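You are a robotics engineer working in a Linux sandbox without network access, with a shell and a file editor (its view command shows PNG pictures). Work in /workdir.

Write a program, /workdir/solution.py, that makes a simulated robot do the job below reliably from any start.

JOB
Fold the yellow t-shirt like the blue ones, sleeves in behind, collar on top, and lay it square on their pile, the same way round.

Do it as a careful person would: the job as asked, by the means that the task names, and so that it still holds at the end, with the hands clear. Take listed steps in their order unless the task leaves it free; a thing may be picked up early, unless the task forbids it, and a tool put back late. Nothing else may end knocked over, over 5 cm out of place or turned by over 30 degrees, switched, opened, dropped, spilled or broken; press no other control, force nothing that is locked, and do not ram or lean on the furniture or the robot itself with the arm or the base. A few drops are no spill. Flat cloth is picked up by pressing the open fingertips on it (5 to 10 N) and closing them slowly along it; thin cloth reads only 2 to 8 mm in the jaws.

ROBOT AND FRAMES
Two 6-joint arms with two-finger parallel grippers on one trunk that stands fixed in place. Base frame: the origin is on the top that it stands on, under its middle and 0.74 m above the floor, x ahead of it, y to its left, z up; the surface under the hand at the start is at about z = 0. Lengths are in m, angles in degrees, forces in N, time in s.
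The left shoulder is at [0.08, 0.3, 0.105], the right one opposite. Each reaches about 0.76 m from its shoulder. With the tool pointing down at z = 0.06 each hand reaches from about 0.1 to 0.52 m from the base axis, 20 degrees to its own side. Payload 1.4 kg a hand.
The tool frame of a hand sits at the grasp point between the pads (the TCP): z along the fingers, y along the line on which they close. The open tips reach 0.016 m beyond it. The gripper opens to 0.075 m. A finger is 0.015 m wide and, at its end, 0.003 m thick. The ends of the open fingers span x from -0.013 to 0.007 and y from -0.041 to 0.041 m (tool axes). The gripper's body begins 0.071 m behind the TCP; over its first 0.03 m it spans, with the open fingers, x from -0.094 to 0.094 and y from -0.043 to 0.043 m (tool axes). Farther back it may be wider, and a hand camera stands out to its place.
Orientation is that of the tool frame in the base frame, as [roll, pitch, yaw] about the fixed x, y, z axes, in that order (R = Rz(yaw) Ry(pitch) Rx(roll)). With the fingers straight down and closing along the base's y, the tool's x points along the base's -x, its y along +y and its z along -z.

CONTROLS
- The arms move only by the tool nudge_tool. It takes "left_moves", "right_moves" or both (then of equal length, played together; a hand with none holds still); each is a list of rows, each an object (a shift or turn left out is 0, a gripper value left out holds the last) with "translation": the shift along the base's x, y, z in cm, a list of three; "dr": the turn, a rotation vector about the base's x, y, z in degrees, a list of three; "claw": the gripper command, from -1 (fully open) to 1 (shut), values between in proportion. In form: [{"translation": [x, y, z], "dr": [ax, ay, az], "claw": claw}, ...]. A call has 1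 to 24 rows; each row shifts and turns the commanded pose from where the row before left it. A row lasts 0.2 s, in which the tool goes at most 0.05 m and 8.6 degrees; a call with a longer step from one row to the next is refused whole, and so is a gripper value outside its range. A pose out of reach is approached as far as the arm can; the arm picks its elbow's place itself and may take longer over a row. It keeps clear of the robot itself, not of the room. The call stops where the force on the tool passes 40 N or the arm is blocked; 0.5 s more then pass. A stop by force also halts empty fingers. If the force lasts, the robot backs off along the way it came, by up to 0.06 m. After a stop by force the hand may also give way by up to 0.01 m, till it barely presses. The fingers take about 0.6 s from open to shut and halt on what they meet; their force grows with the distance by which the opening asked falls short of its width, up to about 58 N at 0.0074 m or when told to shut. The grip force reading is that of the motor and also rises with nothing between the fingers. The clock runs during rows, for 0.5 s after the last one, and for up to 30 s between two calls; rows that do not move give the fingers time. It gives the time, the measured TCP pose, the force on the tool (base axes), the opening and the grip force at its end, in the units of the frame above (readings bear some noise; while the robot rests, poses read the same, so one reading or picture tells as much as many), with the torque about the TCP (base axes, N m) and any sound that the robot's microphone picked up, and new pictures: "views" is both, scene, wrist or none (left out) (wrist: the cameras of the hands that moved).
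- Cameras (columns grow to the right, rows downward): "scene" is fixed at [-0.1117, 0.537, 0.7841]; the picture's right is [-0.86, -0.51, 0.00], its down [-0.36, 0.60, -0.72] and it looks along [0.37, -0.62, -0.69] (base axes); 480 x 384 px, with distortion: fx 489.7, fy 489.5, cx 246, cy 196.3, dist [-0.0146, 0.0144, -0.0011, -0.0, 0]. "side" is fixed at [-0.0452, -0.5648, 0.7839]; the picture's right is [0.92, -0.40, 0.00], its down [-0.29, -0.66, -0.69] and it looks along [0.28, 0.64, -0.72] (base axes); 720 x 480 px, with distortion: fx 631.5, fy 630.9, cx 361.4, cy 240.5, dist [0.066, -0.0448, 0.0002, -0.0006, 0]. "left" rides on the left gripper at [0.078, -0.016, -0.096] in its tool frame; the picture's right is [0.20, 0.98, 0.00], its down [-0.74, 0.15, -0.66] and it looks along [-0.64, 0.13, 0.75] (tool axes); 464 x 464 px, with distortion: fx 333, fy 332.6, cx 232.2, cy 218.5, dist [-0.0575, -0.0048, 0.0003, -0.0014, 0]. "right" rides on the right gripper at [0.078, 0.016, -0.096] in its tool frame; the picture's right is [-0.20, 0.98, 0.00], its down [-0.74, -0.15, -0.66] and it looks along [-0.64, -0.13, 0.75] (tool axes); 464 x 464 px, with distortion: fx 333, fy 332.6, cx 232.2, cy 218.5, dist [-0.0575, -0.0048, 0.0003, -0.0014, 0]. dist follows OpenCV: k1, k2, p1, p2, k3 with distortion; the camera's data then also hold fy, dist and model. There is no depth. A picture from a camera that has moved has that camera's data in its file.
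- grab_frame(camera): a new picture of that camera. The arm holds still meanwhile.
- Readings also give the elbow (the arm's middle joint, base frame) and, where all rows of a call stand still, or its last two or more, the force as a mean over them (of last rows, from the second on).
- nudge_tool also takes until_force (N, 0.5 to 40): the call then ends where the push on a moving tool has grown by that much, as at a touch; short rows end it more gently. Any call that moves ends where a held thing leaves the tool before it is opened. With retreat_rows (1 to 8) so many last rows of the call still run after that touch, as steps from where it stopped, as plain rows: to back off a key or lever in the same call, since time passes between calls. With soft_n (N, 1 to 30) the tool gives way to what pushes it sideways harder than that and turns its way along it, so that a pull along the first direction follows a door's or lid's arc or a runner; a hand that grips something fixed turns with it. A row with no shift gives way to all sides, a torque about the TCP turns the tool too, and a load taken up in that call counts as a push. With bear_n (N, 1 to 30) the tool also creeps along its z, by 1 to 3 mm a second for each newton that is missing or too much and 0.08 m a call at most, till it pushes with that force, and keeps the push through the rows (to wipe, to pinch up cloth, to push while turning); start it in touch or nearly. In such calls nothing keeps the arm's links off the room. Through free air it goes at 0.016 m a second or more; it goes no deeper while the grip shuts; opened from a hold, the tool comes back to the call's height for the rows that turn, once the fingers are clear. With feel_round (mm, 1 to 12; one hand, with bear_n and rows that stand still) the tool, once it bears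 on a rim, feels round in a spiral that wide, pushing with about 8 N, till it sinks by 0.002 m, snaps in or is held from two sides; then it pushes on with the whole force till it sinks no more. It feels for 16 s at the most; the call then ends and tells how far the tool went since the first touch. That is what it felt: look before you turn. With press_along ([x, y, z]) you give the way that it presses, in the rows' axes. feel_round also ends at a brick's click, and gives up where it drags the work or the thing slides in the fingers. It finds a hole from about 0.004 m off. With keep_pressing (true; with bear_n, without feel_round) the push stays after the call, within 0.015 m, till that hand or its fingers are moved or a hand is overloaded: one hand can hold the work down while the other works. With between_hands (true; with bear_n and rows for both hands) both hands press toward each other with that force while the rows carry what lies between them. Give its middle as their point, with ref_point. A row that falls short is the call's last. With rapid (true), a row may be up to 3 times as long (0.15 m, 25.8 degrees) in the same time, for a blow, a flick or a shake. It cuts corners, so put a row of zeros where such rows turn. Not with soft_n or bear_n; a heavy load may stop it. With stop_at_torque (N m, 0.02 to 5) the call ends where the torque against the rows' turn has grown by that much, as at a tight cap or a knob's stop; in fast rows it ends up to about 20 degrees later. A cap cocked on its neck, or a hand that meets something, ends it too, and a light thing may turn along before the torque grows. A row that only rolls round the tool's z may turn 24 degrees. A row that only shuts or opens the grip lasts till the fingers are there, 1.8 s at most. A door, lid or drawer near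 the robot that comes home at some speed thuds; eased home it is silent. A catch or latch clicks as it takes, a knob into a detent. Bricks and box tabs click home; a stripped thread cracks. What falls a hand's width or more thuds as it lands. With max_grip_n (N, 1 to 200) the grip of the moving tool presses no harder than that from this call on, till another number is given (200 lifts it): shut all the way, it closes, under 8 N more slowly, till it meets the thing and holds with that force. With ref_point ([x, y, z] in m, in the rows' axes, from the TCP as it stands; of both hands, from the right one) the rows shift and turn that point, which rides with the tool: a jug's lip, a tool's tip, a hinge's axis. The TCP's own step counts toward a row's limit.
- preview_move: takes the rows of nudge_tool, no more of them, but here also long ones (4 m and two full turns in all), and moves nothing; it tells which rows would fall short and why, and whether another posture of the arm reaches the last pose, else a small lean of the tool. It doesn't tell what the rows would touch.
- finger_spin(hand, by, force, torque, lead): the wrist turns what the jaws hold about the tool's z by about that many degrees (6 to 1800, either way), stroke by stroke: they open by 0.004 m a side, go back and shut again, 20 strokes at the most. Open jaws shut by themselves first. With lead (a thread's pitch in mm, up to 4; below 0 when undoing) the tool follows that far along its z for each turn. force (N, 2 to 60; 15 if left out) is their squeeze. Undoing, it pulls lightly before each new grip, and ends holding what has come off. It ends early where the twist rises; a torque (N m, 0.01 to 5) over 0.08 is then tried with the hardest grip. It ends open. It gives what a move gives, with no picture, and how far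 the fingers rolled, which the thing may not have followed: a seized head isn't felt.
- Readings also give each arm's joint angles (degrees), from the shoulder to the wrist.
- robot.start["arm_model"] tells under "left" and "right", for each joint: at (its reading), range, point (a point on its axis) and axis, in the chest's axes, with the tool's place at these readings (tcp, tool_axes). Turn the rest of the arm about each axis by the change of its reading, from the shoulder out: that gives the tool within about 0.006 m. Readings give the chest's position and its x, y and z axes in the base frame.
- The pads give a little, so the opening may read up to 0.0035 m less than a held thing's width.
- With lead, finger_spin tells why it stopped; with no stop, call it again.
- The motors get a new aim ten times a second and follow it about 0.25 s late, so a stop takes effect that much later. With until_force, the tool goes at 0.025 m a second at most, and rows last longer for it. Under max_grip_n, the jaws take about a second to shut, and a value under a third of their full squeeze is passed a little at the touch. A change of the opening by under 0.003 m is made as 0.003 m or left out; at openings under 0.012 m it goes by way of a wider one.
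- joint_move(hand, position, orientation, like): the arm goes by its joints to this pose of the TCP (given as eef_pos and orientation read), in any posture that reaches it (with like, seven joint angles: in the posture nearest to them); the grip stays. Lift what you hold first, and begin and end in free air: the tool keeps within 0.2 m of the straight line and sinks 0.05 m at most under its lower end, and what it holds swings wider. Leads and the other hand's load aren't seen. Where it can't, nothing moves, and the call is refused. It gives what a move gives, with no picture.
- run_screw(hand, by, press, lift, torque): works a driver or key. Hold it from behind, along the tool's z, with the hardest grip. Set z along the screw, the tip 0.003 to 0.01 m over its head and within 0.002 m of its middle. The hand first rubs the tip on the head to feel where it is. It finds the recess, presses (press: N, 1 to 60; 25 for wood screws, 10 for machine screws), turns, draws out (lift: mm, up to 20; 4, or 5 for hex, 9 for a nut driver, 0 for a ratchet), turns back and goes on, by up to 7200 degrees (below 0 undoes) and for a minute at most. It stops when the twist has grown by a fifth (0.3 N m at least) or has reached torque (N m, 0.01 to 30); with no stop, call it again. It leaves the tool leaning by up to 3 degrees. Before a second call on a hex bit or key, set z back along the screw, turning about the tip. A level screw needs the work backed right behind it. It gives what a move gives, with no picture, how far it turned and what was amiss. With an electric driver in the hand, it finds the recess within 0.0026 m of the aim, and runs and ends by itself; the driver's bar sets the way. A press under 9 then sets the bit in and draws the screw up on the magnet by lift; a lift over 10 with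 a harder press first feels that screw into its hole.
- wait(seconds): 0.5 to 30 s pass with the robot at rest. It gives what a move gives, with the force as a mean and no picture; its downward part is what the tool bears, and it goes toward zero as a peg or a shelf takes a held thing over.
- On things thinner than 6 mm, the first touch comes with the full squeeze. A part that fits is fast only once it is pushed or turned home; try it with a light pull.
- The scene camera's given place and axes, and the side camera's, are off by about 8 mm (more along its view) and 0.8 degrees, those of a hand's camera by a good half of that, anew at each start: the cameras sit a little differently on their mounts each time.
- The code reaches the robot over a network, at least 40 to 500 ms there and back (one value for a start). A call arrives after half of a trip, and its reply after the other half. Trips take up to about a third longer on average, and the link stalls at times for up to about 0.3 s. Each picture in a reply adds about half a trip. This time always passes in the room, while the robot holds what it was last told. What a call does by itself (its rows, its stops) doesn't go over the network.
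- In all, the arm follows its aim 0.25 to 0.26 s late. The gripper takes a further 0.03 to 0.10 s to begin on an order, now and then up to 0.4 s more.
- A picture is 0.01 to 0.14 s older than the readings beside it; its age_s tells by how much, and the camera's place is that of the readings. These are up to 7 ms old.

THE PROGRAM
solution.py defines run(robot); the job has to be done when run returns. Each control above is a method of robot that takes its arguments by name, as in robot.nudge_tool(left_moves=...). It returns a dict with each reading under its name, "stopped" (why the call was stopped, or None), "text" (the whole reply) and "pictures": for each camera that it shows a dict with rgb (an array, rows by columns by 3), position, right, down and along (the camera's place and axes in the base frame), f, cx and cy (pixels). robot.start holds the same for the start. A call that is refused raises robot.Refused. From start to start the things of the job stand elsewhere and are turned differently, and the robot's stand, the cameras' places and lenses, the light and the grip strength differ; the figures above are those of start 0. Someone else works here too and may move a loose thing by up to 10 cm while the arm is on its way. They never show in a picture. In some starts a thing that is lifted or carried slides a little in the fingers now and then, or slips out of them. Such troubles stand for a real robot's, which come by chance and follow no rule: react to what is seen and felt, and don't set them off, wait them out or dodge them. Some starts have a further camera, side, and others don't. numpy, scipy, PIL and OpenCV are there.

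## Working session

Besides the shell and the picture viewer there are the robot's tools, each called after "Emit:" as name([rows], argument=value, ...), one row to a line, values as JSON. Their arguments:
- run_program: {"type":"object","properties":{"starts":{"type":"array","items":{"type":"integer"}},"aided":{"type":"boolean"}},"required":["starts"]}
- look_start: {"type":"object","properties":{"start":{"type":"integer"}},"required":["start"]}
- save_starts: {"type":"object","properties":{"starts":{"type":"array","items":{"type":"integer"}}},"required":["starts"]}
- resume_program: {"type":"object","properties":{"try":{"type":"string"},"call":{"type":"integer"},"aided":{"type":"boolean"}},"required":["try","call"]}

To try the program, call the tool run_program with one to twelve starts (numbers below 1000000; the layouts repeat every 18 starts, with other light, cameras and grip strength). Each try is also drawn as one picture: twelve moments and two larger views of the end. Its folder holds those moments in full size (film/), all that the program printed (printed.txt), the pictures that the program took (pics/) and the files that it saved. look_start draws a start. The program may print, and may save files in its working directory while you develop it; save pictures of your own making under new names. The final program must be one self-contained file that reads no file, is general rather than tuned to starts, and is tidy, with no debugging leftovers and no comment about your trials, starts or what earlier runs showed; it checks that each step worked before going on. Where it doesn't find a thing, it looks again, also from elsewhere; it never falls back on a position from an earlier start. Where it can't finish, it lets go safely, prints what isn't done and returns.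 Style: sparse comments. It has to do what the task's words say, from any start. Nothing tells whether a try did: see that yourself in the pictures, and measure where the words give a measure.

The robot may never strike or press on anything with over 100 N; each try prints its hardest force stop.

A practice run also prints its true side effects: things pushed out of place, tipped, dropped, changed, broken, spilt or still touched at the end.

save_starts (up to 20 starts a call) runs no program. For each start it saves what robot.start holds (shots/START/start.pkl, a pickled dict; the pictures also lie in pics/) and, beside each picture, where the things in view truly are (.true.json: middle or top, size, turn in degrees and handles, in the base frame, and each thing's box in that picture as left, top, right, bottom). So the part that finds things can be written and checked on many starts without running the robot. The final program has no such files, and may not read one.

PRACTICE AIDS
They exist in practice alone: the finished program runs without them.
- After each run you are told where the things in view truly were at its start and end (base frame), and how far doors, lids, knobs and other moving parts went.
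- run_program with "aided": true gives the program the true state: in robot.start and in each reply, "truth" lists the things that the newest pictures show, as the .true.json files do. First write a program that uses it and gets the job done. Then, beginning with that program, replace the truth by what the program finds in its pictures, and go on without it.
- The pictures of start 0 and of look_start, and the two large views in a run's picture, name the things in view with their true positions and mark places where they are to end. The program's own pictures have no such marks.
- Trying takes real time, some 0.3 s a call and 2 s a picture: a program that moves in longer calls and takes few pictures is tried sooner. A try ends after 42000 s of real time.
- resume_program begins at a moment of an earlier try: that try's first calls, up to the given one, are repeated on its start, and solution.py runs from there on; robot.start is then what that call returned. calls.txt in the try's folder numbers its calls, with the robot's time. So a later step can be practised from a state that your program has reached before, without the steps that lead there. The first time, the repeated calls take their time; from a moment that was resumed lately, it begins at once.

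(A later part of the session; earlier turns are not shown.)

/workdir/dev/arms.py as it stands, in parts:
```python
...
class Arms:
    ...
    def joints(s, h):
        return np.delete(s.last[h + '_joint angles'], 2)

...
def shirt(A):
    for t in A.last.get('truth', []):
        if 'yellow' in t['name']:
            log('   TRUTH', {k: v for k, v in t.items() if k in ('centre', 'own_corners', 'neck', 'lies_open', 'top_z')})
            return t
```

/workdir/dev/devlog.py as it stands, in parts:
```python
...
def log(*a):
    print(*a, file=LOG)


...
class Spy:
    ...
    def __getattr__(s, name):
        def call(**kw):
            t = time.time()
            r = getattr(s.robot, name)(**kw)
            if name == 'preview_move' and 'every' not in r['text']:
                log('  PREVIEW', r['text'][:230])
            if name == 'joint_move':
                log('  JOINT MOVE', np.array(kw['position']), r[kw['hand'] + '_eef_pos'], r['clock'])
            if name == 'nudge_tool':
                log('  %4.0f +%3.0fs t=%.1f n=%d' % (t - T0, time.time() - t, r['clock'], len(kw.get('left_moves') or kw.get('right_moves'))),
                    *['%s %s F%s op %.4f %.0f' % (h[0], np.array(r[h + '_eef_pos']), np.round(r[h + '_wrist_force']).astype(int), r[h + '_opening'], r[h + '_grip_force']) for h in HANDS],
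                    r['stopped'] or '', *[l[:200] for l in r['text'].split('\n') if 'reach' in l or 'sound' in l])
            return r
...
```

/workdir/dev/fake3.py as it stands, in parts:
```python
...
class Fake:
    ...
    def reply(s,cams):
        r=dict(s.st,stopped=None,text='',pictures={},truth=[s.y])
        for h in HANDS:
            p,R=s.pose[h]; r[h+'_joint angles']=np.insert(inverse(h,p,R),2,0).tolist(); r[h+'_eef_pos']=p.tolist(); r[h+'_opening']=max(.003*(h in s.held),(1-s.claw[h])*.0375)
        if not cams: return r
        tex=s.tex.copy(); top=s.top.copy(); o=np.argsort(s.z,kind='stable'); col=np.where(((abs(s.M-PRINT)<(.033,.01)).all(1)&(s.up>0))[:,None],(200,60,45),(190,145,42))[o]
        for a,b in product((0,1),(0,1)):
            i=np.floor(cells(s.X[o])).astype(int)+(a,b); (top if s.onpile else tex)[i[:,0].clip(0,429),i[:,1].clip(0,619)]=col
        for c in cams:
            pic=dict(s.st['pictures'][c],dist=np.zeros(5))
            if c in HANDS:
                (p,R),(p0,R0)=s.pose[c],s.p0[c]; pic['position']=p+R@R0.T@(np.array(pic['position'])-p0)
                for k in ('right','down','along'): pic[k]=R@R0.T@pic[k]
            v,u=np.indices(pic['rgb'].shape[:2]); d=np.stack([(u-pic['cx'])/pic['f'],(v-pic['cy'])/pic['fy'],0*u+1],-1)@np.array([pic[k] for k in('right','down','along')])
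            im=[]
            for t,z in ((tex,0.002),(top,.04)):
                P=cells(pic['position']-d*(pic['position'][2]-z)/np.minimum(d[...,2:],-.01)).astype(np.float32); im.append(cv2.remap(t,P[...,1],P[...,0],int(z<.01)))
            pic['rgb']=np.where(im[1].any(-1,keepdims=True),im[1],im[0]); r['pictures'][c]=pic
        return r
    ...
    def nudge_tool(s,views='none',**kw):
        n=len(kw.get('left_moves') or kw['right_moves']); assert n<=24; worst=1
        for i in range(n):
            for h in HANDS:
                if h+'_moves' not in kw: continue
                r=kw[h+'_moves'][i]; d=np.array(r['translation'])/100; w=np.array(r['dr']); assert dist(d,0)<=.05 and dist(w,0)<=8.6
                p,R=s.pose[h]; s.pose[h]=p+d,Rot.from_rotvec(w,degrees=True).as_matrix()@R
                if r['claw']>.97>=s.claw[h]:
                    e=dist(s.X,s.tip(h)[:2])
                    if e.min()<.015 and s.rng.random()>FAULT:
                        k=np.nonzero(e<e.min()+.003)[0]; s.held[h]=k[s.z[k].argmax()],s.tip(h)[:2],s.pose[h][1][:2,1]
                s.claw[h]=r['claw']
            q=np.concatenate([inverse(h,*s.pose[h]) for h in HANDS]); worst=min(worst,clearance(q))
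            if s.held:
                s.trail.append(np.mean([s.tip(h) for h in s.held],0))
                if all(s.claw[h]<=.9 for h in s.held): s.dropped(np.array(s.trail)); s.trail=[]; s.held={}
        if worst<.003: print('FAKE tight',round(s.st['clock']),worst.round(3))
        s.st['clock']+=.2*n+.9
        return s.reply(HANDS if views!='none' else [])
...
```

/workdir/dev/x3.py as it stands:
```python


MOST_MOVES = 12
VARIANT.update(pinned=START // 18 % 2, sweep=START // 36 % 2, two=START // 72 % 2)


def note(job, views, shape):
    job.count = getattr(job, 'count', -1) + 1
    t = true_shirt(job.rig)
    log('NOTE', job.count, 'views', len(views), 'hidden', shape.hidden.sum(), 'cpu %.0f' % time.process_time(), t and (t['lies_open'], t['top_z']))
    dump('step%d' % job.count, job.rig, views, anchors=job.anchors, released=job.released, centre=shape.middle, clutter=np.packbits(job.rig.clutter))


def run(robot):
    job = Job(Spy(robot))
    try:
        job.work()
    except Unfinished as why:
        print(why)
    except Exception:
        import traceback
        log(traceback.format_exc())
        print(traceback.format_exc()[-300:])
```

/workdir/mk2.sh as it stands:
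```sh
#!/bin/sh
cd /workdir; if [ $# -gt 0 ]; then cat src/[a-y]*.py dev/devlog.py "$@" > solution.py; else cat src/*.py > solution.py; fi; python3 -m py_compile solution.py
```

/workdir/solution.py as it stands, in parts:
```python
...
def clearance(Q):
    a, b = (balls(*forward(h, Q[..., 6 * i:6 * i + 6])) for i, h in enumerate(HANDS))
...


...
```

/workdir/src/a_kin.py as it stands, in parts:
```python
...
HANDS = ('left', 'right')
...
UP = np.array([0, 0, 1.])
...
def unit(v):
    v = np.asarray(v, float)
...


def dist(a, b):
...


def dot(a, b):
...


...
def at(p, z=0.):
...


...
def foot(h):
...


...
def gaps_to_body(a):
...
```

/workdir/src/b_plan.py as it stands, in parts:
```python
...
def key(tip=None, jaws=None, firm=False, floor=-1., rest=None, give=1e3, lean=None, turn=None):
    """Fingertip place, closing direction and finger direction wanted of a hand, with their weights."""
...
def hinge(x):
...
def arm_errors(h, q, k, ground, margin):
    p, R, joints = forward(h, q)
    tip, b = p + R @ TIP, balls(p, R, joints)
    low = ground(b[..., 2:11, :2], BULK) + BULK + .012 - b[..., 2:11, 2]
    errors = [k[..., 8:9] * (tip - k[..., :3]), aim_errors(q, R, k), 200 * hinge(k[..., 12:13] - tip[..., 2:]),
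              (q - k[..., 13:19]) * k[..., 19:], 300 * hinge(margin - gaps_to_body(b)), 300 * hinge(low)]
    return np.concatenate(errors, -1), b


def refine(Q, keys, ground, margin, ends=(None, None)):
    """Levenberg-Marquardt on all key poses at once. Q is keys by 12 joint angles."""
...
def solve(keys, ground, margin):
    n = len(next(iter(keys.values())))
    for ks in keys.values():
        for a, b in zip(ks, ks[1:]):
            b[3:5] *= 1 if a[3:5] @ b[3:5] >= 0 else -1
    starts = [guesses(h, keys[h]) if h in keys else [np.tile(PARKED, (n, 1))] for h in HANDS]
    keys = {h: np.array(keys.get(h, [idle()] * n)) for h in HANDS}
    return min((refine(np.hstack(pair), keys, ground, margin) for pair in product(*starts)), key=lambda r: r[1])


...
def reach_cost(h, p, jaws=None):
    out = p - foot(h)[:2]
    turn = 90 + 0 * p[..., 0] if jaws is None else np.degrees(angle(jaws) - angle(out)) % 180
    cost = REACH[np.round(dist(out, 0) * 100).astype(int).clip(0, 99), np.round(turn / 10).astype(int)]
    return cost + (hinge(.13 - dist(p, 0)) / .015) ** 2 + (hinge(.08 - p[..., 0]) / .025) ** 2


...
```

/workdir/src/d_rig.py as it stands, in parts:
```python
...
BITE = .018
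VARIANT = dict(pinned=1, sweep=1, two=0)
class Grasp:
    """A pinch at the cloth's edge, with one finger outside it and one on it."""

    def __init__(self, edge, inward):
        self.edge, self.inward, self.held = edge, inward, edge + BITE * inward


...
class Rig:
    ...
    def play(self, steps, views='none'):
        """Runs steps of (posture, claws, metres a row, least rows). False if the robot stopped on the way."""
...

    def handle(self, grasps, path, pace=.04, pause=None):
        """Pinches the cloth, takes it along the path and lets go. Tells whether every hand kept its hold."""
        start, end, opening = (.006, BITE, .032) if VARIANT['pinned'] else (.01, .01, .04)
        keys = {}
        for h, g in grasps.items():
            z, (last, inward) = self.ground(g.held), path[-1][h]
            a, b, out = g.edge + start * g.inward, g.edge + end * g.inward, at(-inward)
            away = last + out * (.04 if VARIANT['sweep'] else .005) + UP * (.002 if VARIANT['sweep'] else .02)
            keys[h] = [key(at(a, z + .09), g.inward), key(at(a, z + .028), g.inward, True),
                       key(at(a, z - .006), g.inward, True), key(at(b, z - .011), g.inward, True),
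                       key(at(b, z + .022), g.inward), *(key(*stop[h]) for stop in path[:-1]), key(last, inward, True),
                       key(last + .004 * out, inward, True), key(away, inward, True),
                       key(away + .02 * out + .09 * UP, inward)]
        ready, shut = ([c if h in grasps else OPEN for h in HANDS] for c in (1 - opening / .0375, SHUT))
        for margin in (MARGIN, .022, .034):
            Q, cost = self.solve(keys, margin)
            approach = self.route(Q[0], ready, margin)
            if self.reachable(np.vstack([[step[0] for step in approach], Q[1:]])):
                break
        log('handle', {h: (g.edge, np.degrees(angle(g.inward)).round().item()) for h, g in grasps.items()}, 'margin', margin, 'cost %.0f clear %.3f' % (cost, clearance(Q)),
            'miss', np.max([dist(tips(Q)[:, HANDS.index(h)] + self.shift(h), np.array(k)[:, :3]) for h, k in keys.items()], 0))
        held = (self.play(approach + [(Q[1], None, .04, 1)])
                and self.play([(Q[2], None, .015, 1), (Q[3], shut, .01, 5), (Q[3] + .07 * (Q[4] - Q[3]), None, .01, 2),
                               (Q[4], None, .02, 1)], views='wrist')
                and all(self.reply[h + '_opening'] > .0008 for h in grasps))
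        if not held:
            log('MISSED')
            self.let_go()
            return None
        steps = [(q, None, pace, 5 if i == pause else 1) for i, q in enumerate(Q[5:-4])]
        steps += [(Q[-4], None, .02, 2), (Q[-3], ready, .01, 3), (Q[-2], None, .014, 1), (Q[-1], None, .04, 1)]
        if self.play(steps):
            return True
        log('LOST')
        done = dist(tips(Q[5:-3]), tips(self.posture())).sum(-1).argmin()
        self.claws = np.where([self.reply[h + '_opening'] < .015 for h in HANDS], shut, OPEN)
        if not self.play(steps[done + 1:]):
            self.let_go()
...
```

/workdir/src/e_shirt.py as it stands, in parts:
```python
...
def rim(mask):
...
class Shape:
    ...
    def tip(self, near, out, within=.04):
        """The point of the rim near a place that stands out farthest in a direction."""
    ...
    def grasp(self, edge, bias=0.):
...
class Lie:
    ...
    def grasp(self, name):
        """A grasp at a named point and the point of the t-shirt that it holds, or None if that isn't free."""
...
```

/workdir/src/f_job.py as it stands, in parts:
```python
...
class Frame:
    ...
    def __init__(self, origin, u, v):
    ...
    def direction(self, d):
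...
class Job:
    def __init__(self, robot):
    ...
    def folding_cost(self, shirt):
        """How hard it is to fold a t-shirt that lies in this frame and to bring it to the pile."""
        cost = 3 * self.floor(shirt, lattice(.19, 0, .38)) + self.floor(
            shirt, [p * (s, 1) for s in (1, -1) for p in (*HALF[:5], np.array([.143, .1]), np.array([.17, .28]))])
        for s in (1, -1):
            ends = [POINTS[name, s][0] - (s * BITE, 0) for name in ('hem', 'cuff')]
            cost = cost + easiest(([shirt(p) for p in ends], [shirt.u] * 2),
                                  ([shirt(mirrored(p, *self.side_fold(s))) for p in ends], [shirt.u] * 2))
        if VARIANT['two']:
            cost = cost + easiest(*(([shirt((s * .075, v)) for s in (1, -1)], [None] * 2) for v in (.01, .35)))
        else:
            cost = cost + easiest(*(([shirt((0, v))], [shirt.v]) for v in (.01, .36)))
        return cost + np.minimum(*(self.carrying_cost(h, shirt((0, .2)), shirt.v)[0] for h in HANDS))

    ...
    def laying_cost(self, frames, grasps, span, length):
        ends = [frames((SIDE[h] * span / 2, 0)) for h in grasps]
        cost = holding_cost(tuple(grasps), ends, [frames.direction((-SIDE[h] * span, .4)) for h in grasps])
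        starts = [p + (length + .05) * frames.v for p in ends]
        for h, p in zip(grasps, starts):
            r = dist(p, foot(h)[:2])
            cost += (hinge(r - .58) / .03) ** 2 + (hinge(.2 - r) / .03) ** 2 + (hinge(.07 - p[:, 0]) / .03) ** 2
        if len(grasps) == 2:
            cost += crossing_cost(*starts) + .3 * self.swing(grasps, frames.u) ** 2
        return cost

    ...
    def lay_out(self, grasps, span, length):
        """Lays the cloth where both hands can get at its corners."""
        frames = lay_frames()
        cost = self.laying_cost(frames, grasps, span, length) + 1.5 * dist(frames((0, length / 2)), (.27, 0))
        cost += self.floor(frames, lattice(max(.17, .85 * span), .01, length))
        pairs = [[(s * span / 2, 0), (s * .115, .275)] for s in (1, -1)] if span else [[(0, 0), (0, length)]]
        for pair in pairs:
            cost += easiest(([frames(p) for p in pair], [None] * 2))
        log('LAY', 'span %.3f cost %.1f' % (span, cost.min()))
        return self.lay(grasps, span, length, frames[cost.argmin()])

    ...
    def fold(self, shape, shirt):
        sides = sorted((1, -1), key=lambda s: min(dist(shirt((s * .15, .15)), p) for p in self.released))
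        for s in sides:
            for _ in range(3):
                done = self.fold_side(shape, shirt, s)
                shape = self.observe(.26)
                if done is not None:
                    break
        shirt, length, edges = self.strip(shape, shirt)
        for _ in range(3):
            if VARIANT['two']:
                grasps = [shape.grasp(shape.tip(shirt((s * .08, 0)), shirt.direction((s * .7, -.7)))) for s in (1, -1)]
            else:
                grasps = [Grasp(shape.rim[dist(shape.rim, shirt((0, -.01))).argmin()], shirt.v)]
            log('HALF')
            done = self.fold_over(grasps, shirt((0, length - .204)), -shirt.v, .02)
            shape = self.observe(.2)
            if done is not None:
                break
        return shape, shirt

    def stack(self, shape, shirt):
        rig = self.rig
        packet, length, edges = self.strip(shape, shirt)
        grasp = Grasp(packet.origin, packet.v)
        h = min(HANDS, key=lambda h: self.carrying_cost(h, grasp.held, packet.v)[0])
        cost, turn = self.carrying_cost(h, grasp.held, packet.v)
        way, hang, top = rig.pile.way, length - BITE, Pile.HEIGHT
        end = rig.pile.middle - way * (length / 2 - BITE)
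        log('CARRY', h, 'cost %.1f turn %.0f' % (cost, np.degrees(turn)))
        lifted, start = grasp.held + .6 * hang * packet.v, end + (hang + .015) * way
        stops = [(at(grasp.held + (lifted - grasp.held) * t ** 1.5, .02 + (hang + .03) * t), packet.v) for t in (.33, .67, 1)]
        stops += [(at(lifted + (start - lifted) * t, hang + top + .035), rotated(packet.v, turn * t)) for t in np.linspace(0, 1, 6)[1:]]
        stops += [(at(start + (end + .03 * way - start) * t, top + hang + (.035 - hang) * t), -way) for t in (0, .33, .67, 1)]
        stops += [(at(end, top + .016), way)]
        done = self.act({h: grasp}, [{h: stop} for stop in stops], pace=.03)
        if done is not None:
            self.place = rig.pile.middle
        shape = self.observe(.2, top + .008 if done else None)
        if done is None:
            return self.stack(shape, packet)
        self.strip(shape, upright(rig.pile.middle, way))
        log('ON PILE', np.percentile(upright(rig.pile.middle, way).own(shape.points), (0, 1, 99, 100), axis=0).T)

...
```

View /workdir/v/a.png

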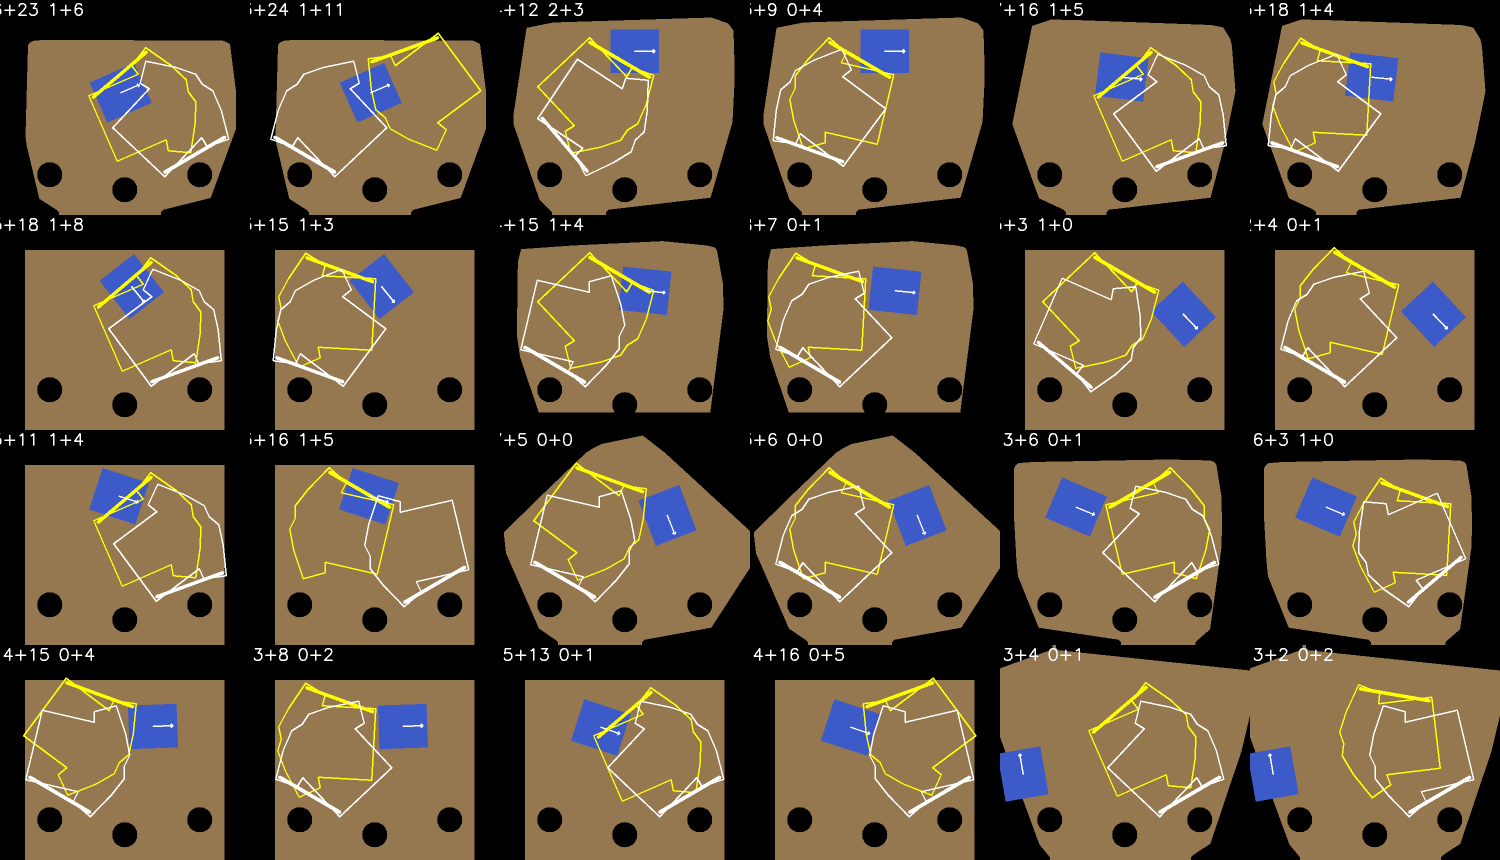

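```bash
cd /workdir; python3 - <<'E'
s=open('dev/fake3.py').read()
old="(top if s.onpile else tex)[i[:,0].clip(0,429),i[:,1].clip(0,619)]=col"
new="i=i.clip(0,(429,619)); tex[i[:,0],i[:,1]]=col; k=s.top[i[:,0],i[:,1]].any(-1)|s.onpile; top[i[k,0],i[k,1]]=col[k]"
assert old in s; s=s.replace(old,new); open('dev/fake3.py','w').write(s)
s=open('src/b_plan.py').read()
s=s.replace("(hinge(.13 - dist(p, 0)) / .015) ** 2","(hinge(.15 - dist(p, 0)) / .018) ** 2"); open('src/b_plan.py','w').write(s)
s=open('src/f_job.py').read()
s=s.replace("[[(s * span / 2, 0), (s * .115, .275)] for s in (1, -1)]","[[(s * (span / 2 + .02), 0), (s * .115, .275)] for s in (1, -1)]"); open('src/f_job.py','w').write(s)
E
./mk2.sh dev/x3.py
cat > dev/fk.sh <<'E'
#!/bin/sh
cd /workdir; echo "$@" | tr ' ' '\n' | OMP_NUM_THREADS=1 OPENBLAS_NUM_THREADS=1 xargs -P2 -I{} sh -c 'python3 dev/fake3.py {} $MISS 2>&1 | tail -6 | tr "\n" " "; echo "ops $(grep -c ^handle /tmp/f_start{}/log.txt)"'
E
chmod +x dev/fk.sh; time dev/fk.sh 126 1 74 3 76 5 78 7 80 9 82 11 84 13 86 15 88 17
```

```text
FAKE tight 62 0.003 FAKE tight 83 -0.525 START 126 clock 200 cpu 19 u [-0.08   0.113] v [-0.109  0.111] collar [0.026 0.073] up 1.0 top True ops 7
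START 1 clock 191 cpu 21 u [-0.07   0.181] v [-0.135  0.119] collar [0.09  0.062] up 1.0 top True ops 7
FAKE tight 100 -0.003 FAKE tight 115 -0.027 FAKE tight 146 0.002 START 74 clock 186 cpu 18 u [-0.09   0.102] v [-0.097  0.117] collar [0.01  0.083] up 1.0 top True ops 7
START 3 clock 195 cpu 20 u [-0.092  0.106] v [-0.104  0.113] collar [0.01  0.078] up 1.0 top True ops 7
START 76 clock 199 cpu 20 u [-0.088  0.103] v [-0.097  0.113] collar [0.006 0.078] up 1.0 top True ops 7
START 5 clock 230 cpu 23 u [-0.084  0.114] v [-0.102  0.114] collar [0.016 0.078] up 1.0 top True ops 8
FAKE tight 134 -0.017 FAKE tight 179 -0.019 FAKE tight 185 -0.038 START 78 clock 229 cpu 23 u [-0.087  0.105] v [-0.099  0.116] collar [0.01 0.08] up 1.0 top True ops 8
START 7 clock 206 cpu 21 u [-0.078  0.133] v [-0.109  0.119] collar [0.035 0.078] up 1.0 top True ops 7
FAKE tight 110 -0.023 START 80 clock 197 cpu 20 u [-0.09   0.101] v [-0.1    0.111] collar [0.007 0.076] up 1.0 top True ops 7
FAKE tight 86 -0.471 FAKE tight 92 -0.542 START 9 clock 208 cpu 20 u [-0.135  0.088] v [-0.121  0.115] collar [-0.036  0.07 ] up 1.0 top True ops 7
FAKE tight 132 -0.003 FAKE tight 176 -0.046 FAKE tight 181 -0.008 START 82 clock 221 cpu 25 u [-0.088  0.103] v [-0.107  0.108] collar [0.01  0.073] up 1.0 top True ops 8
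START 11 clock 201 cpu 23 u [-0.097  0.101] v [-0.098  0.116] collar [0.003 0.081] up 1.0 top True ops 7
FAKE tight 129 -0.004 START 84 clock 215 cpu 25 u [-0.089  0.102] v [-0.102  0.11 ] collar [0.012 0.075] up 1.0 top True ops 8
START 13 clock 202 cpu 22 u [-0.125  0.094] v [-0.113  0.121] collar [-0.024  0.078] up 1.0 top True ops 7
START 86 clock 204 cpu 22 u [-0.1   0.12] v [-0.096  0.1  ] collar [0.083 0.001] up 1.0 top True ops 7
START 15 clock 197 cpu 23 u [-0.093  0.106] v [-0.095  0.12 ] collar [0.007 0.086] up 1.0 top True ops 7
START 88 clock 218 cpu 25 u [-0.086  0.108] v [-0.103  0.114] collar [0.014 0.077] up 1.0 top True ops 8
START 17 clock 210 cpu 25 u [-0.089  0.109] v [-0.101  0.11 ] collar [0.011 0.076] up 1.0 top True ops 8
real	3m30.766s
user	6m32.549s
sys	0m16.685s
```

```bash
cd /workdir; for s in 126 74 78 80 9 82 1 86; do echo == $s; grep -v '^  \|^NOTE\|^ \[\|^LIE' /tmp/f_start$s/log.txt | sed 's/miss.*//; s/array//g' | cut -c1-170 | grep -A1 'SIDE\|HALF\|CARRY' | grep -v '^--'; done
```

```text
== 126
SIDE LAY cost 41.4 span 0.278 face 1 [ 0.42 -0.12] [0.766 0.643] [-0.643  0.766]
handle {'left': (([0.302, 0.018]), -90.0), 'right': (([ 0.068, -0.112]), -20.0)} margin 0.012 cost 57 clear 0.012 
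FOLD SIDE 1 [([0.129, 0.001]), ([0.217, 0.291])]
handle {'left': (([ 0.54 , -0.018]), 161.0), 'right': (([ 0.308, -0.212]), 113.0)} margin 0.012 cost 15 clear 0.035 
FOLD SIDE -1 [([-0.143,  0.001]), ([-0.221,  0.286])]
handle {'left': (([0.17 , 0.218]), -44.0), 'right': (([ 0.08 , -0.064]), -5.0)} margin 0.012 cost 4 clear 0.012 
HALF
handle {'left': (([ 0.134, -0.1  ]), 15.0), 'right': (([ 0.264, -0.186]), 100.0)} margin 0.012 cost 15 clear 0.011 
CARRY right cost 0.0 turn 61
handle {'right': (([0.292, 0.003]), 57.0)} margin 0.012 cost 10 clear 0.039 
== 74
SIDE LAY cost 23.4 span 0.279 face 0 [0.16 0.26] [0.643 0.766] [ 0.766 -0.643]
handle {'left': (([ 0.492, -0.12 ]), 165.0), 'right': (([ 0.278, -0.32 ]), 102.0)} margin 0.012 cost 217 clear 0.012 
FOLD SIDE -1 [([-0.127,  0.001]), ([-0.208,  0.294])]
handle {'left': (([0.258, 0.376]), -69.0), 'right': (([0.062, 0.144]), -22.0)} margin 0.012 cost 28 clear 0.011 
FOLD SIDE 1 [([ 0.141, -0.   ]), ([0.224, 0.284])]
handle {'left': (([0.494, 0.014]), 136.0), 'right': (([ 0.212, -0.078]), 94.0)} margin 0.012 cost 8 clear 0.029 
HALF
handle {'left': (([0.086, 0.106]), -9.0), 'right': (([ 0.178, -0.028]), 76.0)} margin 0.012 cost 17 clear 0.011 
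CARRY left cost 0.2 turn 48
handle {'left': (([0.273, 0.135]), 34.0)} margin 0.012 cost 8 clear 0.040 
== 78
SIDE LAY cost 17.5 span 0.278 face 0 [0.2  0.22] [0.866 0.5  ] [ 0.5   -0.866]
handle {'left': (([0.27, 0.31]), -91.0), 'right': (([0.49 , 0.114]), -163.0)} margin 0.012 cost 74 clear 0.011 
SIDE LAY cost 11.8 span 0.278 face 1 [0.2  0.22] [0.866 0.5  ] [ 0.5   -0.866]
handle {'left': (([0.524, 0.106]), -178.0), 'right': (([ 0.384, -0.156]), 115.0)} margin 0.012 cost 36 clear 0.011 
FOLD SIDE 1 [([0.135, 0.003]), ([0.217, 0.29 ])]
handle {'left': (([0.324, 0.292]), -74.0), 'right': (([0.066, 0.142]), -31.0)} margin 0.012 cost 19 clear 0.011 
FOLD SIDE -1 [([-0.142,  0.001]), ([-0.22 ,  0.287])]
handle {'left': (([0.526, 0.102]), 165.0), 'right': (([ 0.384, -0.158]), 124.0)} margin 0.012 cost 2 clear 0.040 
HALF
handle {'left': (([0.364, 0.258]), -89.0), 'right': (([0.482, 0.144]), -178.0)} margin 0.012 cost 36 clear 0.009 
CARRY right cost 0.0 turn -181
handle {'right': (([0.304, 0.077]), -134.0)} margin 0.012 cost 8 clear 0.040 
== 80
SIDE LAY cost 19.9 span 0.278 face 0 [ 0.2  -0.22] [-0.866  0.5  ] [0.5   0.866]
handle {'left': (([ 0.49 , -0.098]), 168.0), 'right': (([ 0.276, -0.302]), 98.0)} margin 0.012 cost 85 clear 0.011 
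FOLD SIDE -1 [([-0.125, -0.002]), ([-0.21 ,  0.292])]
handle {'left': (([ 0.064, -0.14 ]), 31.0), 'right': (([ 0.328, -0.294]), 78.0)} margin 0.012 cost 18 clear 0.011 
FOLD SIDE 1 [([0.144, 0.002]), ([0.226, 0.288])]
handle {'left': (([0.382, 0.158]), -125.0), 'right': (([ 0.52 , -0.106]), -164.0)} margin 0.012 cost 3 clear 0.040 
HALF
handle {'left': (([ 0.476, -0.152]), 175.0), 'right': (([ 0.356, -0.264]), 87.0)} margin 0.012 cost 73 clear 0.012 
CARRY left cost 0.4 turn -62
handle {'left': (([ 0.299, -0.083]), 134.0)} margin 0.012 cost 11 clear 0.040 
== 9
SIDE LAY cost 17.2 span 0.279 face 1 [0.52 0.02] [0.5   0.866] [-0.866  0.5  ]
handle {'left': (([0.074, 0.098]), 21.0), 'right': (([ 0.314, -0.076]), 87.0)} margin 0.012 cost 134 clear 0.012 
FOLD SIDE -1 [([-0.135,  0.002]), ([-0.212,  0.285])]
handle {'left': (([0.59 , 0.144]), 166.0), 'right': (([ 0.44 , -0.108]), 124.0)} margin 0.012 cost 16 clear 0.040 
FOLD SIDE 1 [([0.142, 0.001]), ([0.227, 0.284])]
handle {'left': (([0.398, 0.344]), -75.0), 'right': (([0.136, 0.208]), -38.0)} margin 0.012 cost 9 clear 0.012 
HALF
handle {'left': (([0.496, 0.246]), -136.0)} margin 0.012 cost 2 clear 0.040 
CARRY right cost 0.0 turn -203
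handle {'right': (([0.374, 0.124]), -136.0)} margin 0.012 cost 23 clear 0.040 
== 82
SIDE LAY cost 15.8 span 0.278 face 0 [ 0.2  -0.22] [-0.866  0.5  ] [0.5   0.866]
handle {'left': (([ 0.486, -0.034]), 175.0), 'right': (([ 0.308, -0.266]), 98.0)} margin 0.012 cost 77 clear 0.011 
SIDE LAY cost 11.5 span 0.277 face 1 [ 0.2  -0.22] [-0.866  0.5  ] [0.5   0.866]
handle {'left': (([0.394, 0.154]), -119.0), 'right': (([ 0.532, -0.106]), 178.0)} margin 0.012 cost 36 clear 0.011 
FOLD SIDE -1 [([-0.13 ,  0.003]), ([-0.207,  0.296])]
handle {'left': (([ 0.064, -0.14 ]), 32.0), 'right': (([ 0.326, -0.292]), 78.0)} margin 0.012 cost 15 clear 0.011 
FOLD SIDE 1 [([0.143, 0.001]), ([0.224, 0.285])]
handle {'left': (([0.376, 0.158]), -125.0), 'right': (([ 0.52, -0.1 ]), -163.0)} margin 0.012 cost 2 clear 0.040 
HALF
handle {'left': (([ 0.478, -0.144]), 179.0), 'right': (([ 0.362, -0.26 ]), 92.0)} margin 0.012 cost 51 clear 0.011 
CARRY left cost 0.0 turn -67
handle {'left': (([ 0.298, -0.081]), 135.0)} margin 0.012 cost 8 clear 0.039 
== 1
SIDE LAY cost 10.4 span 0.278 face 1 [0.18 0.24] [0.342 0.94 ] [ 0.94  -0.342]
handle {'left': (([ 0.402, -0.138]), 123.0), 'right': (([ 0.11 , -0.154]), 59.0)} margin 0.012 cost 56 clear 0.012 
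FOLD SIDE -1 [([-0.129, -0.002]), ([-0.213,  0.291])]
handle {'left': (([0.234, 0.384]), -49.0), 'right': (([0.128, 0.098]), -1.0)} margin 0.012 cost 3 clear 0.022 
FOLD SIDE 1 [([0.142, 0.001]), ([0.226, 0.284])]
handle {'left': (([0.584, 0.118]), 152.0), 'right': (([ 0.348, -0.06 ]), 113.0)} margin 0.012 cost 16 clear 0.012 
HALF
handle {'left': (([0.23 , 0.024]), 54.0)} margin 0.012 cost 2 clear 0.040 
CARRY right cost 4.3 turn 36
handle {'right': (([0.333, 0.159]), 54.0)} margin 0.012 cost 42 clear 0.040 
== 86
SIDE LAY cost 10.3 span 0.278 face 0 [ 0.14 -0.04] [-0.174  0.985] [0.985 0.174]
handle {'left': (([0.556, 0.224]), -112.0), 'right': (([0.294, 0.088]), -29.0)} margin 0.012 cost 47 clear 0.012 
FOLD SIDE 1 [([0.13 , 0.002]), ([0.219, 0.285])]
handle {'left': (([0.114, 0.104]), -7.0), 'right': (([ 0.164, -0.188]), 36.0)} margin 0.012 cost 3 clear 0.026 
FOLD SIDE -1 [([-0.141, -0.   ]), ([-0.225,  0.283])]
handle {'left': (([0.354, 0.23 ]), -122.0), 'right': (([0.558, 0.016]), -161.0)} margin 0.012 cost 17 clear 0.040 
HALF
handle {'left': (([0.302, 0.2  ]), -107.0), 'right': (([0.156, 0.124]), -18.0)} margin 0.012 cost 13 clear 0.012 
CARRY left cost 0.0 turn -13
handle {'left': (([0.306, 0.014]), -63.0)} margin 0.012 cost 14 clear 0.037 
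```

```bash
cd /workdir; python3 - <<'E'
s=open('dev/fake3.py').read()
s=s.replace("worst=min(worst,clearance(q))","c=clearance(q); wq=(i,n,q.round().astype(int),list(s.held)) if c<worst else wq; worst=min(worst,c)").replace("assert n<=24; worst=1","assert n<=24; worst=1; wq=0")
s=s.replace("worst.round(3))","worst.round(3),*wq)")
open('dev/fake3.py','w').write(s)
s=open('src/d_rig.py').read()
s=s.replace("        held = (self.play(approach","        if VARIANT.get('q'): log(Q.round().astype(int))\n        held = (self.play(approach")
open('src/d_rig.py','w').write(s)
E
./mk2.sh dev/x3.py; echo "VARIANT['q']=1" >> solution.py; dev/fk.sh 82 9; grep -A22 HALF /tmp/f_start82/log.txt | cut -c1-150;  grep -A22 'SIDE LAY' /tmp/f_start9/log.txt | cut -c1-150
```

```text
FAKE tight 86 -0.471 23 24 [-127  -28  122  182   69 -172   75   -6   61   79   96  -14] ['left', 'right'] FAKE tight 92 -0.542 1 24 [-130  -37  130  196   66 -166   77   -5   58   78   98   -9] ['left', 'right'] START 9 clock 208 cpu 21 u [-0.135  0.088] v [-0.121  0.115] collar [-0.036  0.07 ] up 1.0 top True ops 7
FAKE tight 132 -0.003 1 14 [88 38 75 60 97 37 -1 30 95 74 86 12] [] FAKE tight 176 -0.046 18 24 [ 54  16  85  75  87 -74  54  -1 106  68  77 -16] ['left', 'right'] FAKE tight 181 -0.008 7 18 [ 59   9 115  58  92 -66  75  -5 131  31  87  -7] [] START 82 clock 221 cpu 23 u [-0.088  0.103] v [-0.107  0.108] collar [0.01  0.073] up 1.0 top True ops 8
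HALF
handle {'left': (array([ 0.478, -0.144]), 179.0), 'right': (array([ 0.362, -0.26 ]), 92.0)} margin 0.012 cost 51 clear 0.011 miss [0.    0.    0.    0
[[  42   57   32   57   65  -39    9   11   96   68   90    6]
 [  42   63   32   55   64  -38    9   20  100   62   90    6]
 [  42   67   32   54   65  -39    8   24  102   57   90    6]
 [  42   67   32   54   65  -40    8   24  103   56   90    6]
 [  44   63   33   55   69  -46    9   19  102   59   90    5]
 [  45   49   41   68   71  -58   18    7  101   69   87    2]
 [  47   37   49   75   75  -70   27   -4  100   73   84   -2]
 [  50   25   62   77   80  -80   34  -10  101   72   77   -9]
 [  61   13   85   72  100  -92   32   -3  104   73   57  -10]
 [  49   19   86   77   77  -61   70    0  107   65   92  -21]
 [  57   17  107   62   92  -29   75    1  123   39   88   -9]
 [  60    1  124   54   91 -104   75  -12  139   22   87   -5]
 [  63   -4  125   56   96 -110   75  -14  136   27   86   -6]
 [  67  -12  114   74  104 -104   81  -25  126   41   90   -3]]
    20 +  0s t=172.2 n=24 l [ 0.467 -0.131  0.04 ] F[ 0  0 -1] op 0.0400 0 r [ 0.359 -0.25   0.046] F[0 0 0] op 0.0400 0 
    20 +  0s t=175.5 n=12 l [ 0.467 -0.132  0.035] F[ 0  0 -1] op 0.0030 0 r [ 0.359 -0.25   0.04 ] F[0 0 0] op 0.0030 0 
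    20 +  0s t=181.2 n=24 l [0.259 0.063 0.079] F[ 0  0 -1] op 0.0030 0 r [ 0.157 -0.041  0.079] F[0 0 0] op 0.0030 0 
    20 +  0s t=185.7 n=18 l [0.23  0.108 0.148] F[ 0  0 -1] op 0.0400 0 r [ 0.108 -0.027  0.142] F[0 0 0] op 0.0400 0 
    21 +  0s t=191.4 n=24 l [0.167 0.1   0.251] F[ 0  0 -1] op 0.0750 0 r [ 0.153 -0.043  0.285] F[0 0 0] op 0.0750 0 
    21 +  0s t=194.5 n=11 l [0.167 0.072 0.388] F[ 0  0 -1] op 0.0750 0 r [ 0.187 -0.081  0.379] F[0 0 0] op 0.0750 0 
    21 +  0s t=196.0 n=3 l [0.26  0.062 0.364] F[ 0  0 -1] op 0.0750 0 r [ 0.09  -0.1    0.404] F[0 0 0] op 0.0750 0 
SIDE LAY cost 17.2 span 0.279 face 1 [0.52 0.02] [0.5   0.866] [-0.866  0.5  ]
handle {'left': (array([0.074, 0.098]), 21.0), 'right': (array([ 0.314, -0.076]), 87.0)} margin 0.012 cost 134 clear 0.012 miss [0.    0.    0.    0. 
[[ 121  -37  144   65  119 -110   58    2  112   55  108 -110]
 [ 119  -34  156   48  117 -110   57   10  117   48  105 -110]
 [ 116  -27  160   38  114 -110   56   14  119   42  103 -110]
 [ 116  -26  161   37  114 -110   55   15  119   43  101 -110]
 [ 110  -27  150   48  106  -92   55   16  109   55  101 -107]
 [  81  -48  127   70   92  -28   59    3   94   75   99  -83]
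 [  68  -65  114   76   99  -10   63   -5   80   80   93  -50]
 [  54  -80  112   59  110    6   73   -6   62   80   95  -16]
 [  39  -80  167  -76  128   37   89   -1   45   72  108   11]
 [  35  -80  160  -65  146   51  100   10   39   64  116   29]
 [  48  -75  146  -11  167   50   89    8   47   77  116   37]
 [  42  -37  128   32  170   58   74    8   60   80  108   36]
 [  30   -6  103   57  144   78   58   15   67   80  100   29]
 [  22   23   78   68  124   93   43   28   66   79   94   18]
 [  22   48   54   70  120   94   32   41   62   75   92    9]
 [  27   65   32   72  133   74   27   44   56   74   90    3]
 [  26   65   32   70  130   71   26   45   54   76   90    2]
 [   6   63   32   77   70  110   26   44   52   78   90    1]
 [   6   55   32   74   69  110   24   33   49   80   90    0]]
    12 +  0s t=76.8 n=24 l [0.148 0.141 0.186] F[0 0 1] op 0.0400 0 r [ 0.234 -0.06   0.185] F[0 0 1] op 0.0400 0 
    12 +  0s t=82.3 n=23 l [0.08  0.105 0.045] F[0 0 1] op 0.0400 0 r [ 0.313 -0.066  0.046] F[0 0 1] op 0.0400 0 
```

```bash
cd /workdir; python3 - <<'E'
s=open('src/b_plan.py').read()
old="""(q - k[..., 13:19]) * k[..., 19:], 300 * hinge(margin - gaps_to_body(b)), 300 * hinge(low)]"""
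new="""(q - k[..., 13:19]) * k[..., 19:], 300 * hinge(margin - gaps_to_body(b)), 300 * hinge(low),
              300 * hinge(.04 - dot(joints[..., 3, :] - foot(h), unit(joints[..., 0, :] - foot(h))))[..., None]]"""
assert old in s; s=s.replace(old,new)
old="""    return min((refine(np.hstack(pair), keys, ground, margin) for pair in product(*starts)), key=lambda r: r[1])"""
new="""    found = [refine(np.hstack(pair), keys, ground, margin) for pair in product(*starts)]
    return min(found, key=lambda f: f[1] + 1e4 * hinge(.004 - clearance(np.linspace(f[0], f[0][np.r_[1:n, -1]], 5))))"""
assert old in s; s=s.replace(old,new)
open('src/b_plan.py','w').write(s)

s=open('src/d_rig.py').read()
s=s.replace("""    def __init__(self, edge, inward):
        self.edge, self.inward, self.held = edge, inward, edge + BITE * inward
""","""    def __init__(self, edge, inward, lean=None):
        self.edge, self.inward, self.lean, self.held = edge, inward, lean, edge + BITE * inward
""")
s=s.replace("def handle(self, grasps, path, pace=.04, pause=None):","def handle(self, grasps, path, pace=.04, turn=None):")
old=s[s.index("            keys[h] = [key(at(a, z + .09)"):s.index("        ready, shut =")]
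new="""            stops = [(at(a, z + .09), g.inward), (at(a, z + .028), g.inward, True), (at(a, z - .006), g.inward, True),
                     (at(b, z - .011), g.inward, True), (at(b, z + .022), g.inward), *(stop[h] for stop in path[:-1]),
                     (last, inward, True), (last + .004 * out, inward, True), (away, inward, True),
                     (away + .02 * out + .09 * UP, inward)]
            keys[h] = [key(*stop, lean=g.lean, turn=turn if stop[2:] else None) for stop in stops]
"""
s=s.replace(old,new)
s=s.replace("steps = [(q, None, pace, 5 if i == pause else 1) for i, q in enumerate(Q[5:-4])]","steps = [(q, None, pace, 1) for q in Q[5:-4]]")
open('src/d_rig.py','w').write(s)

s=open('src/f_job.py').read()
s=s.replace("(hinge(.2 - r) / .03) ** 2 + (hinge(.07","(hinge(.24 - r) / .03) ** 2 + (hinge(.07")
s=s.replace("grasps = [shape.grasp(shape.tip(shirt((s * .08, 0)), shirt.direction((s * .7, -.7)))) for s in (1, -1)]",
 "grasps = [Grasp(shape.rim[dist(shape.rim, shirt((s * .062, -.01))).argmin()], shirt.v, at(-.36 * s * shirt.u, -1))\n                          for s in (1, -1)]")
s=s.replace("([shirt((s * .075, v)) for s in (1, -1)], [None] * 2)","([shirt((s * .075, v)) for s in (1, -1)], [shirt.v] * 2)")
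s=s.replace("[{h: stop} for stop in stops], pace=.03)","[{h: stop} for stop in stops], pace=.03, turn=15)")
open('src/f_job.py','w').write(s)
E
./mk2.sh dev/x3.py; dev/fk.sh 126 1 74 78 7 80 9 82 84 13 86 88
```

```text
START 1 clock 191 cpu 23 u [-0.074  0.162] v [-0.124  0.122] collar [0.066 0.074] up 1.0 top True ops 7
FAKE tight 62 0.003 8 13 [ 90  43  66  63  93  26  -9  42  70  72  91 -13] [] START 126 clock 225 cpu 26 u [-0.082  0.109] v [-0.108  0.111] collar [0.02  0.073] up 1.0 top True ops 8
FAKE tight 164 -0.011 2 15 [  66  -26  151   48  112 -110   50   61   34   79   81   77] [] START 74 clock 202 cpu 24 u [-0.092  0.1  ] v [-0.099  0.117] collar [0.01  0.082] up 1.0 top True ops 7
FAKE tight 185 0.002 1 14 [  4   9 122  62  79  38  82  41  71  53 101  43] [] START 78 clock 231 cpu 27 u [-0.088  0.104] v [-0.097  0.119] collar [0.008 0.083] up 1.0 top True ops 8
START 7 clock 201 cpu 23 u [-0.093  0.105] v [-0.096  0.115] collar [0.007 0.081] up 1.0 top True ops 7
FAKE tight 170 -0.01 2 15 [  66  -26  150   48  112 -110   50   61   34   78   81   77] [] START 80 clock 207 cpu 23 u [-0.09   0.101] v [-0.1    0.115] collar [0.008 0.08 ] up 1.0 top True ops 7
START 9 clock 230 cpu 24 u [-0.085  0.112] v [-0.106  0.111] collar [0.014 0.074] up 1.0 top True ops 8
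START 82 clock 221 cpu 24 u [-0.089  0.103] v [-0.104  0.11 ] collar [0.008 0.075] up 1.0 top True ops 8
START 84 clock 220 cpu 25 u [-0.083  0.112] v [-0.104  0.116] collar [0.019 0.079] up 1.0 top True ops 8
START 13 clock 203 cpu 20 u [-0.104  0.094] v [-0.103  0.118] collar [-0.002  0.08 ] up 1.0 top True ops 7
START 86 clock 212 cpu 21 u [-0.102  0.121] v [-0.099  0.1  ] collar [ 0.083 -0.003] up 1.0 top True ops 7
START 88 clock 216 cpu 23 u [-0.086  0.107] v [-0.103  0.114] collar [0.013 0.078] up 1.0 top True ops 8
```

```bash
cd /workdir; echo "VARIANT['q']=1" >> solution.py; dev/fk.sh 1 74; grep -A22 CARRY /tmp/f_start1/log.txt | cut -c1-110; grep -B1 -A24 't=15[0-9]' /tmp/f_start74/log.txt | cut -c1-130 | head -50
```

```text
FAKE tight 164 -0.011 2 15 [  66  -26  151   48  112 -110   50   61   34   79   81   77] [] START 74 clock 202 cpu 21 u [-0.092  0.1  ] v [-0.099  0.117] collar [0.01  0.082] up 1.0 top True ops 7
START 1 clock 191 cpu 23 u [-0.074  0.162] v [-0.124  0.122] collar [0.066 0.074] up 1.0 top True ops 7
CARRY right cost 4.3 turn 36
handle {'right': (array([0.333, 0.159]), 54.0)} margin 0.012 cost 133 clear 0.038 miss [0. 0. 0. 0. 0. 0. 0. 0
[[-25 -35 100  60  90   0  64  54  32  79 117  91]
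 [-25 -35 100  60  90   0  72  65  32  77 144  85]
 [-25 -35 100  60  90   0  68  67  32  75 131  84]
 [-25 -35 100  60  90   0  68  67  32  75 129  84]
 [-25 -35 100  60  90   0  65  59  37  73 120  86]
 [-25 -35 100  60  90   0  64  52  37  66 119  81]
 [-25 -35 100  60  90   0  65  49  35  54 123  73]
 [-25 -35 100  60  90   0  65  50  32  35 127  62]
 [-25 -35 100  60  90   0  62  41  39  40 135  48]
 [-25 -35 100  60  90   0  55  34  45  47 134  41]
 [-25 -35 100  60  90   0  45  30  47  54 127  36]
 [-25 -35 100  60  90   0  33  27  48  57 117  27]
 [-25 -35 100  60  90   0  21  26  48  57 108  18]
 [-25 -35 100  60  90   0  19  28  51  57 103  16]
 [-25 -35 100  60  90   0  24  32  54  53 102  20]
 [-25 -35 100  60  90   0  30  39  56  47 103  24]
 [-25 -35 100  60  90   0  36  47  53  42 108  28]
 [-25 -35 100  60  90   0  41  54  47  42 117  31]
 [-25 -35 100  60  90   0  41  55  44  44 117  31]
 [-25 -35 100  60  90   0  42  54  42  45 119  31]
 [-25 -35 100  60  90   0  44  48  40  42 121  29]]
 [  61  -38  133   70  111 -110   49   51   32   75   75   70]]
    18 +  0s t=150.5 n=24 l [ 0.185 -0.015  0.247] F[1 0 0] op 0.0400 0 r [ 0.217 -0.082  0.251] F[0 0 0] op 0.0400 0 
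    18 +  0s t=155.2 n=19 l [ 0.138 -0.138  0.046] F[1 0 0] op 0.0400 0 r [ 0.262 -0.173  0.046] F[0 0 0] op 0.0400 0 
    18 +  0s t=158.5 n=12 l [ 0.138 -0.137  0.04 ] F[1 0 0] op 0.0030 0 r [ 0.262 -0.173  0.04 ] F[0 0 0] op 0.0030 0 
    18 +  0s t=164.2 n=24 l [0.226 0.172 0.037] F[1 0 0] op 0.0400 0 r [0.349 0.136 0.038] F[0 0 0] op 0.0400 0 
    18 +  0s t=168.1 n=15 l [0.231 0.193 0.147] F[1 0 0] op 0.0400 0 r [0.349 0.152 0.146] F[0 0 0] op 0.0400 0 
    18 +  0s t=173.8 n=24 l [0.17  0.103 0.304] F[1 0 0] op 0.0750 0 r [0.224 0.027 0.335] F[0 0 0] op 0.0750 0 
    18 +  0s t=175.9 n=6 l [0.187 0.081 0.379] F[1 0 0] op 0.0750 0 r [ 0.187 -0.014  0.353] F[0 0 0] op 0.0750 0 
    19 +  0s t=177.6 n=4 l [0.293 0.091 0.344] F[1 0 0] op 0.0750 0 r [ 0.303 -0.017  0.354] F[0 0 0] op 0.0750 0 
NOTE 6 views 4 hidden 0 cpu 20 (0.23, 0.082)
STRIP length 0.212 
 [[-0.09  -0.09  -0.092 -0.093 -0.093 -0.096 -0.096]
 [ 0.089  0.09   0.092  0.093  0.094  0.095  0.097]]
CARRY left cost 0.2 turn 8
handle {'left': (array([ 0.246, -0.003]), 74.0)} margin 0.012 cost 7 clear 0.040 miss [0. 0. 0. 0. 0. 0. 0. 0. 0. 0. 0. 0. 0. 0. 0
[[ 54  19  86  70  91  37 -25 -35 100  60  90   0]
 [ 53  26  90  64  90  37 -25 -35 100  60  90   0]
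 [ 52  30  93  59  88  36 -25 -35 100  60  90   0]
 [ 52  31  93  58  88  36 -25 -35 100  60  90   0]
 [ 53  27  91  63  89  36 -25 -35 100  60  90   0]
 [ 50  16  88  71  92  33 -25 -35 100  60  90   0]
 [ 47   5  85  78  96  30 -25 -35 100  60  90   0]
 [ 42  -8  82  80 101  25 -25 -35 100  60  90   0]
 [ 45   2  68  80 103  27 -25 -35 100  60  90   0]
 [ 48  13  56  79 106  29 -25 -35 100  60  90   0]
 [ 50  22  47  75 109  31 -25 -35 100  60  90   0]
 [ 52  30  39  69 113  31 -25 -35 100  60  90   0]
 [ 53  37  32  61 114  31 -25 -35 100  60  90   0]
```

```bash
cd /workdir; python3 - <<'E'
s=open('src/f_job.py').read()
s=s.replace("return cost + np.minimum(*(self.carrying_cost","return cost + 3 * np.minimum(*(self.carrying_cost")
open('src/f_job.py','w').write(s)
s=open('dev/devlog.py').read()
s=s.replace("            t = time.time()\n","            t = time.time()\n            if name == 'nudge_tool' and kw.get('views') == 'none' and any(r['claw'] > .9 for h in HANDS for r in kw.get(h + '_moves', [])):\n                kw['views'] = 'scene'\n")
open('dev/devlog.py','w').write(s)
E
./mk2.sh dev/x3.py; dev/fk.sh 136 1
```

```text
FAKE tight 159 0.002 2 24 [ 38  65  32  78  66  81  29  -5 130  36  91   1] [] START 136 clock 203 cpu 22 u [-0.088  0.095] v [-0.11   0.102] collar [0.003 0.067] up 1.0 top True ops 7
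START 1 clock 196 cpu 23 u [-0.091  0.108] v [-0.097  0.117] collar [0.011 0.083] up 1.0 top True ops 7
```

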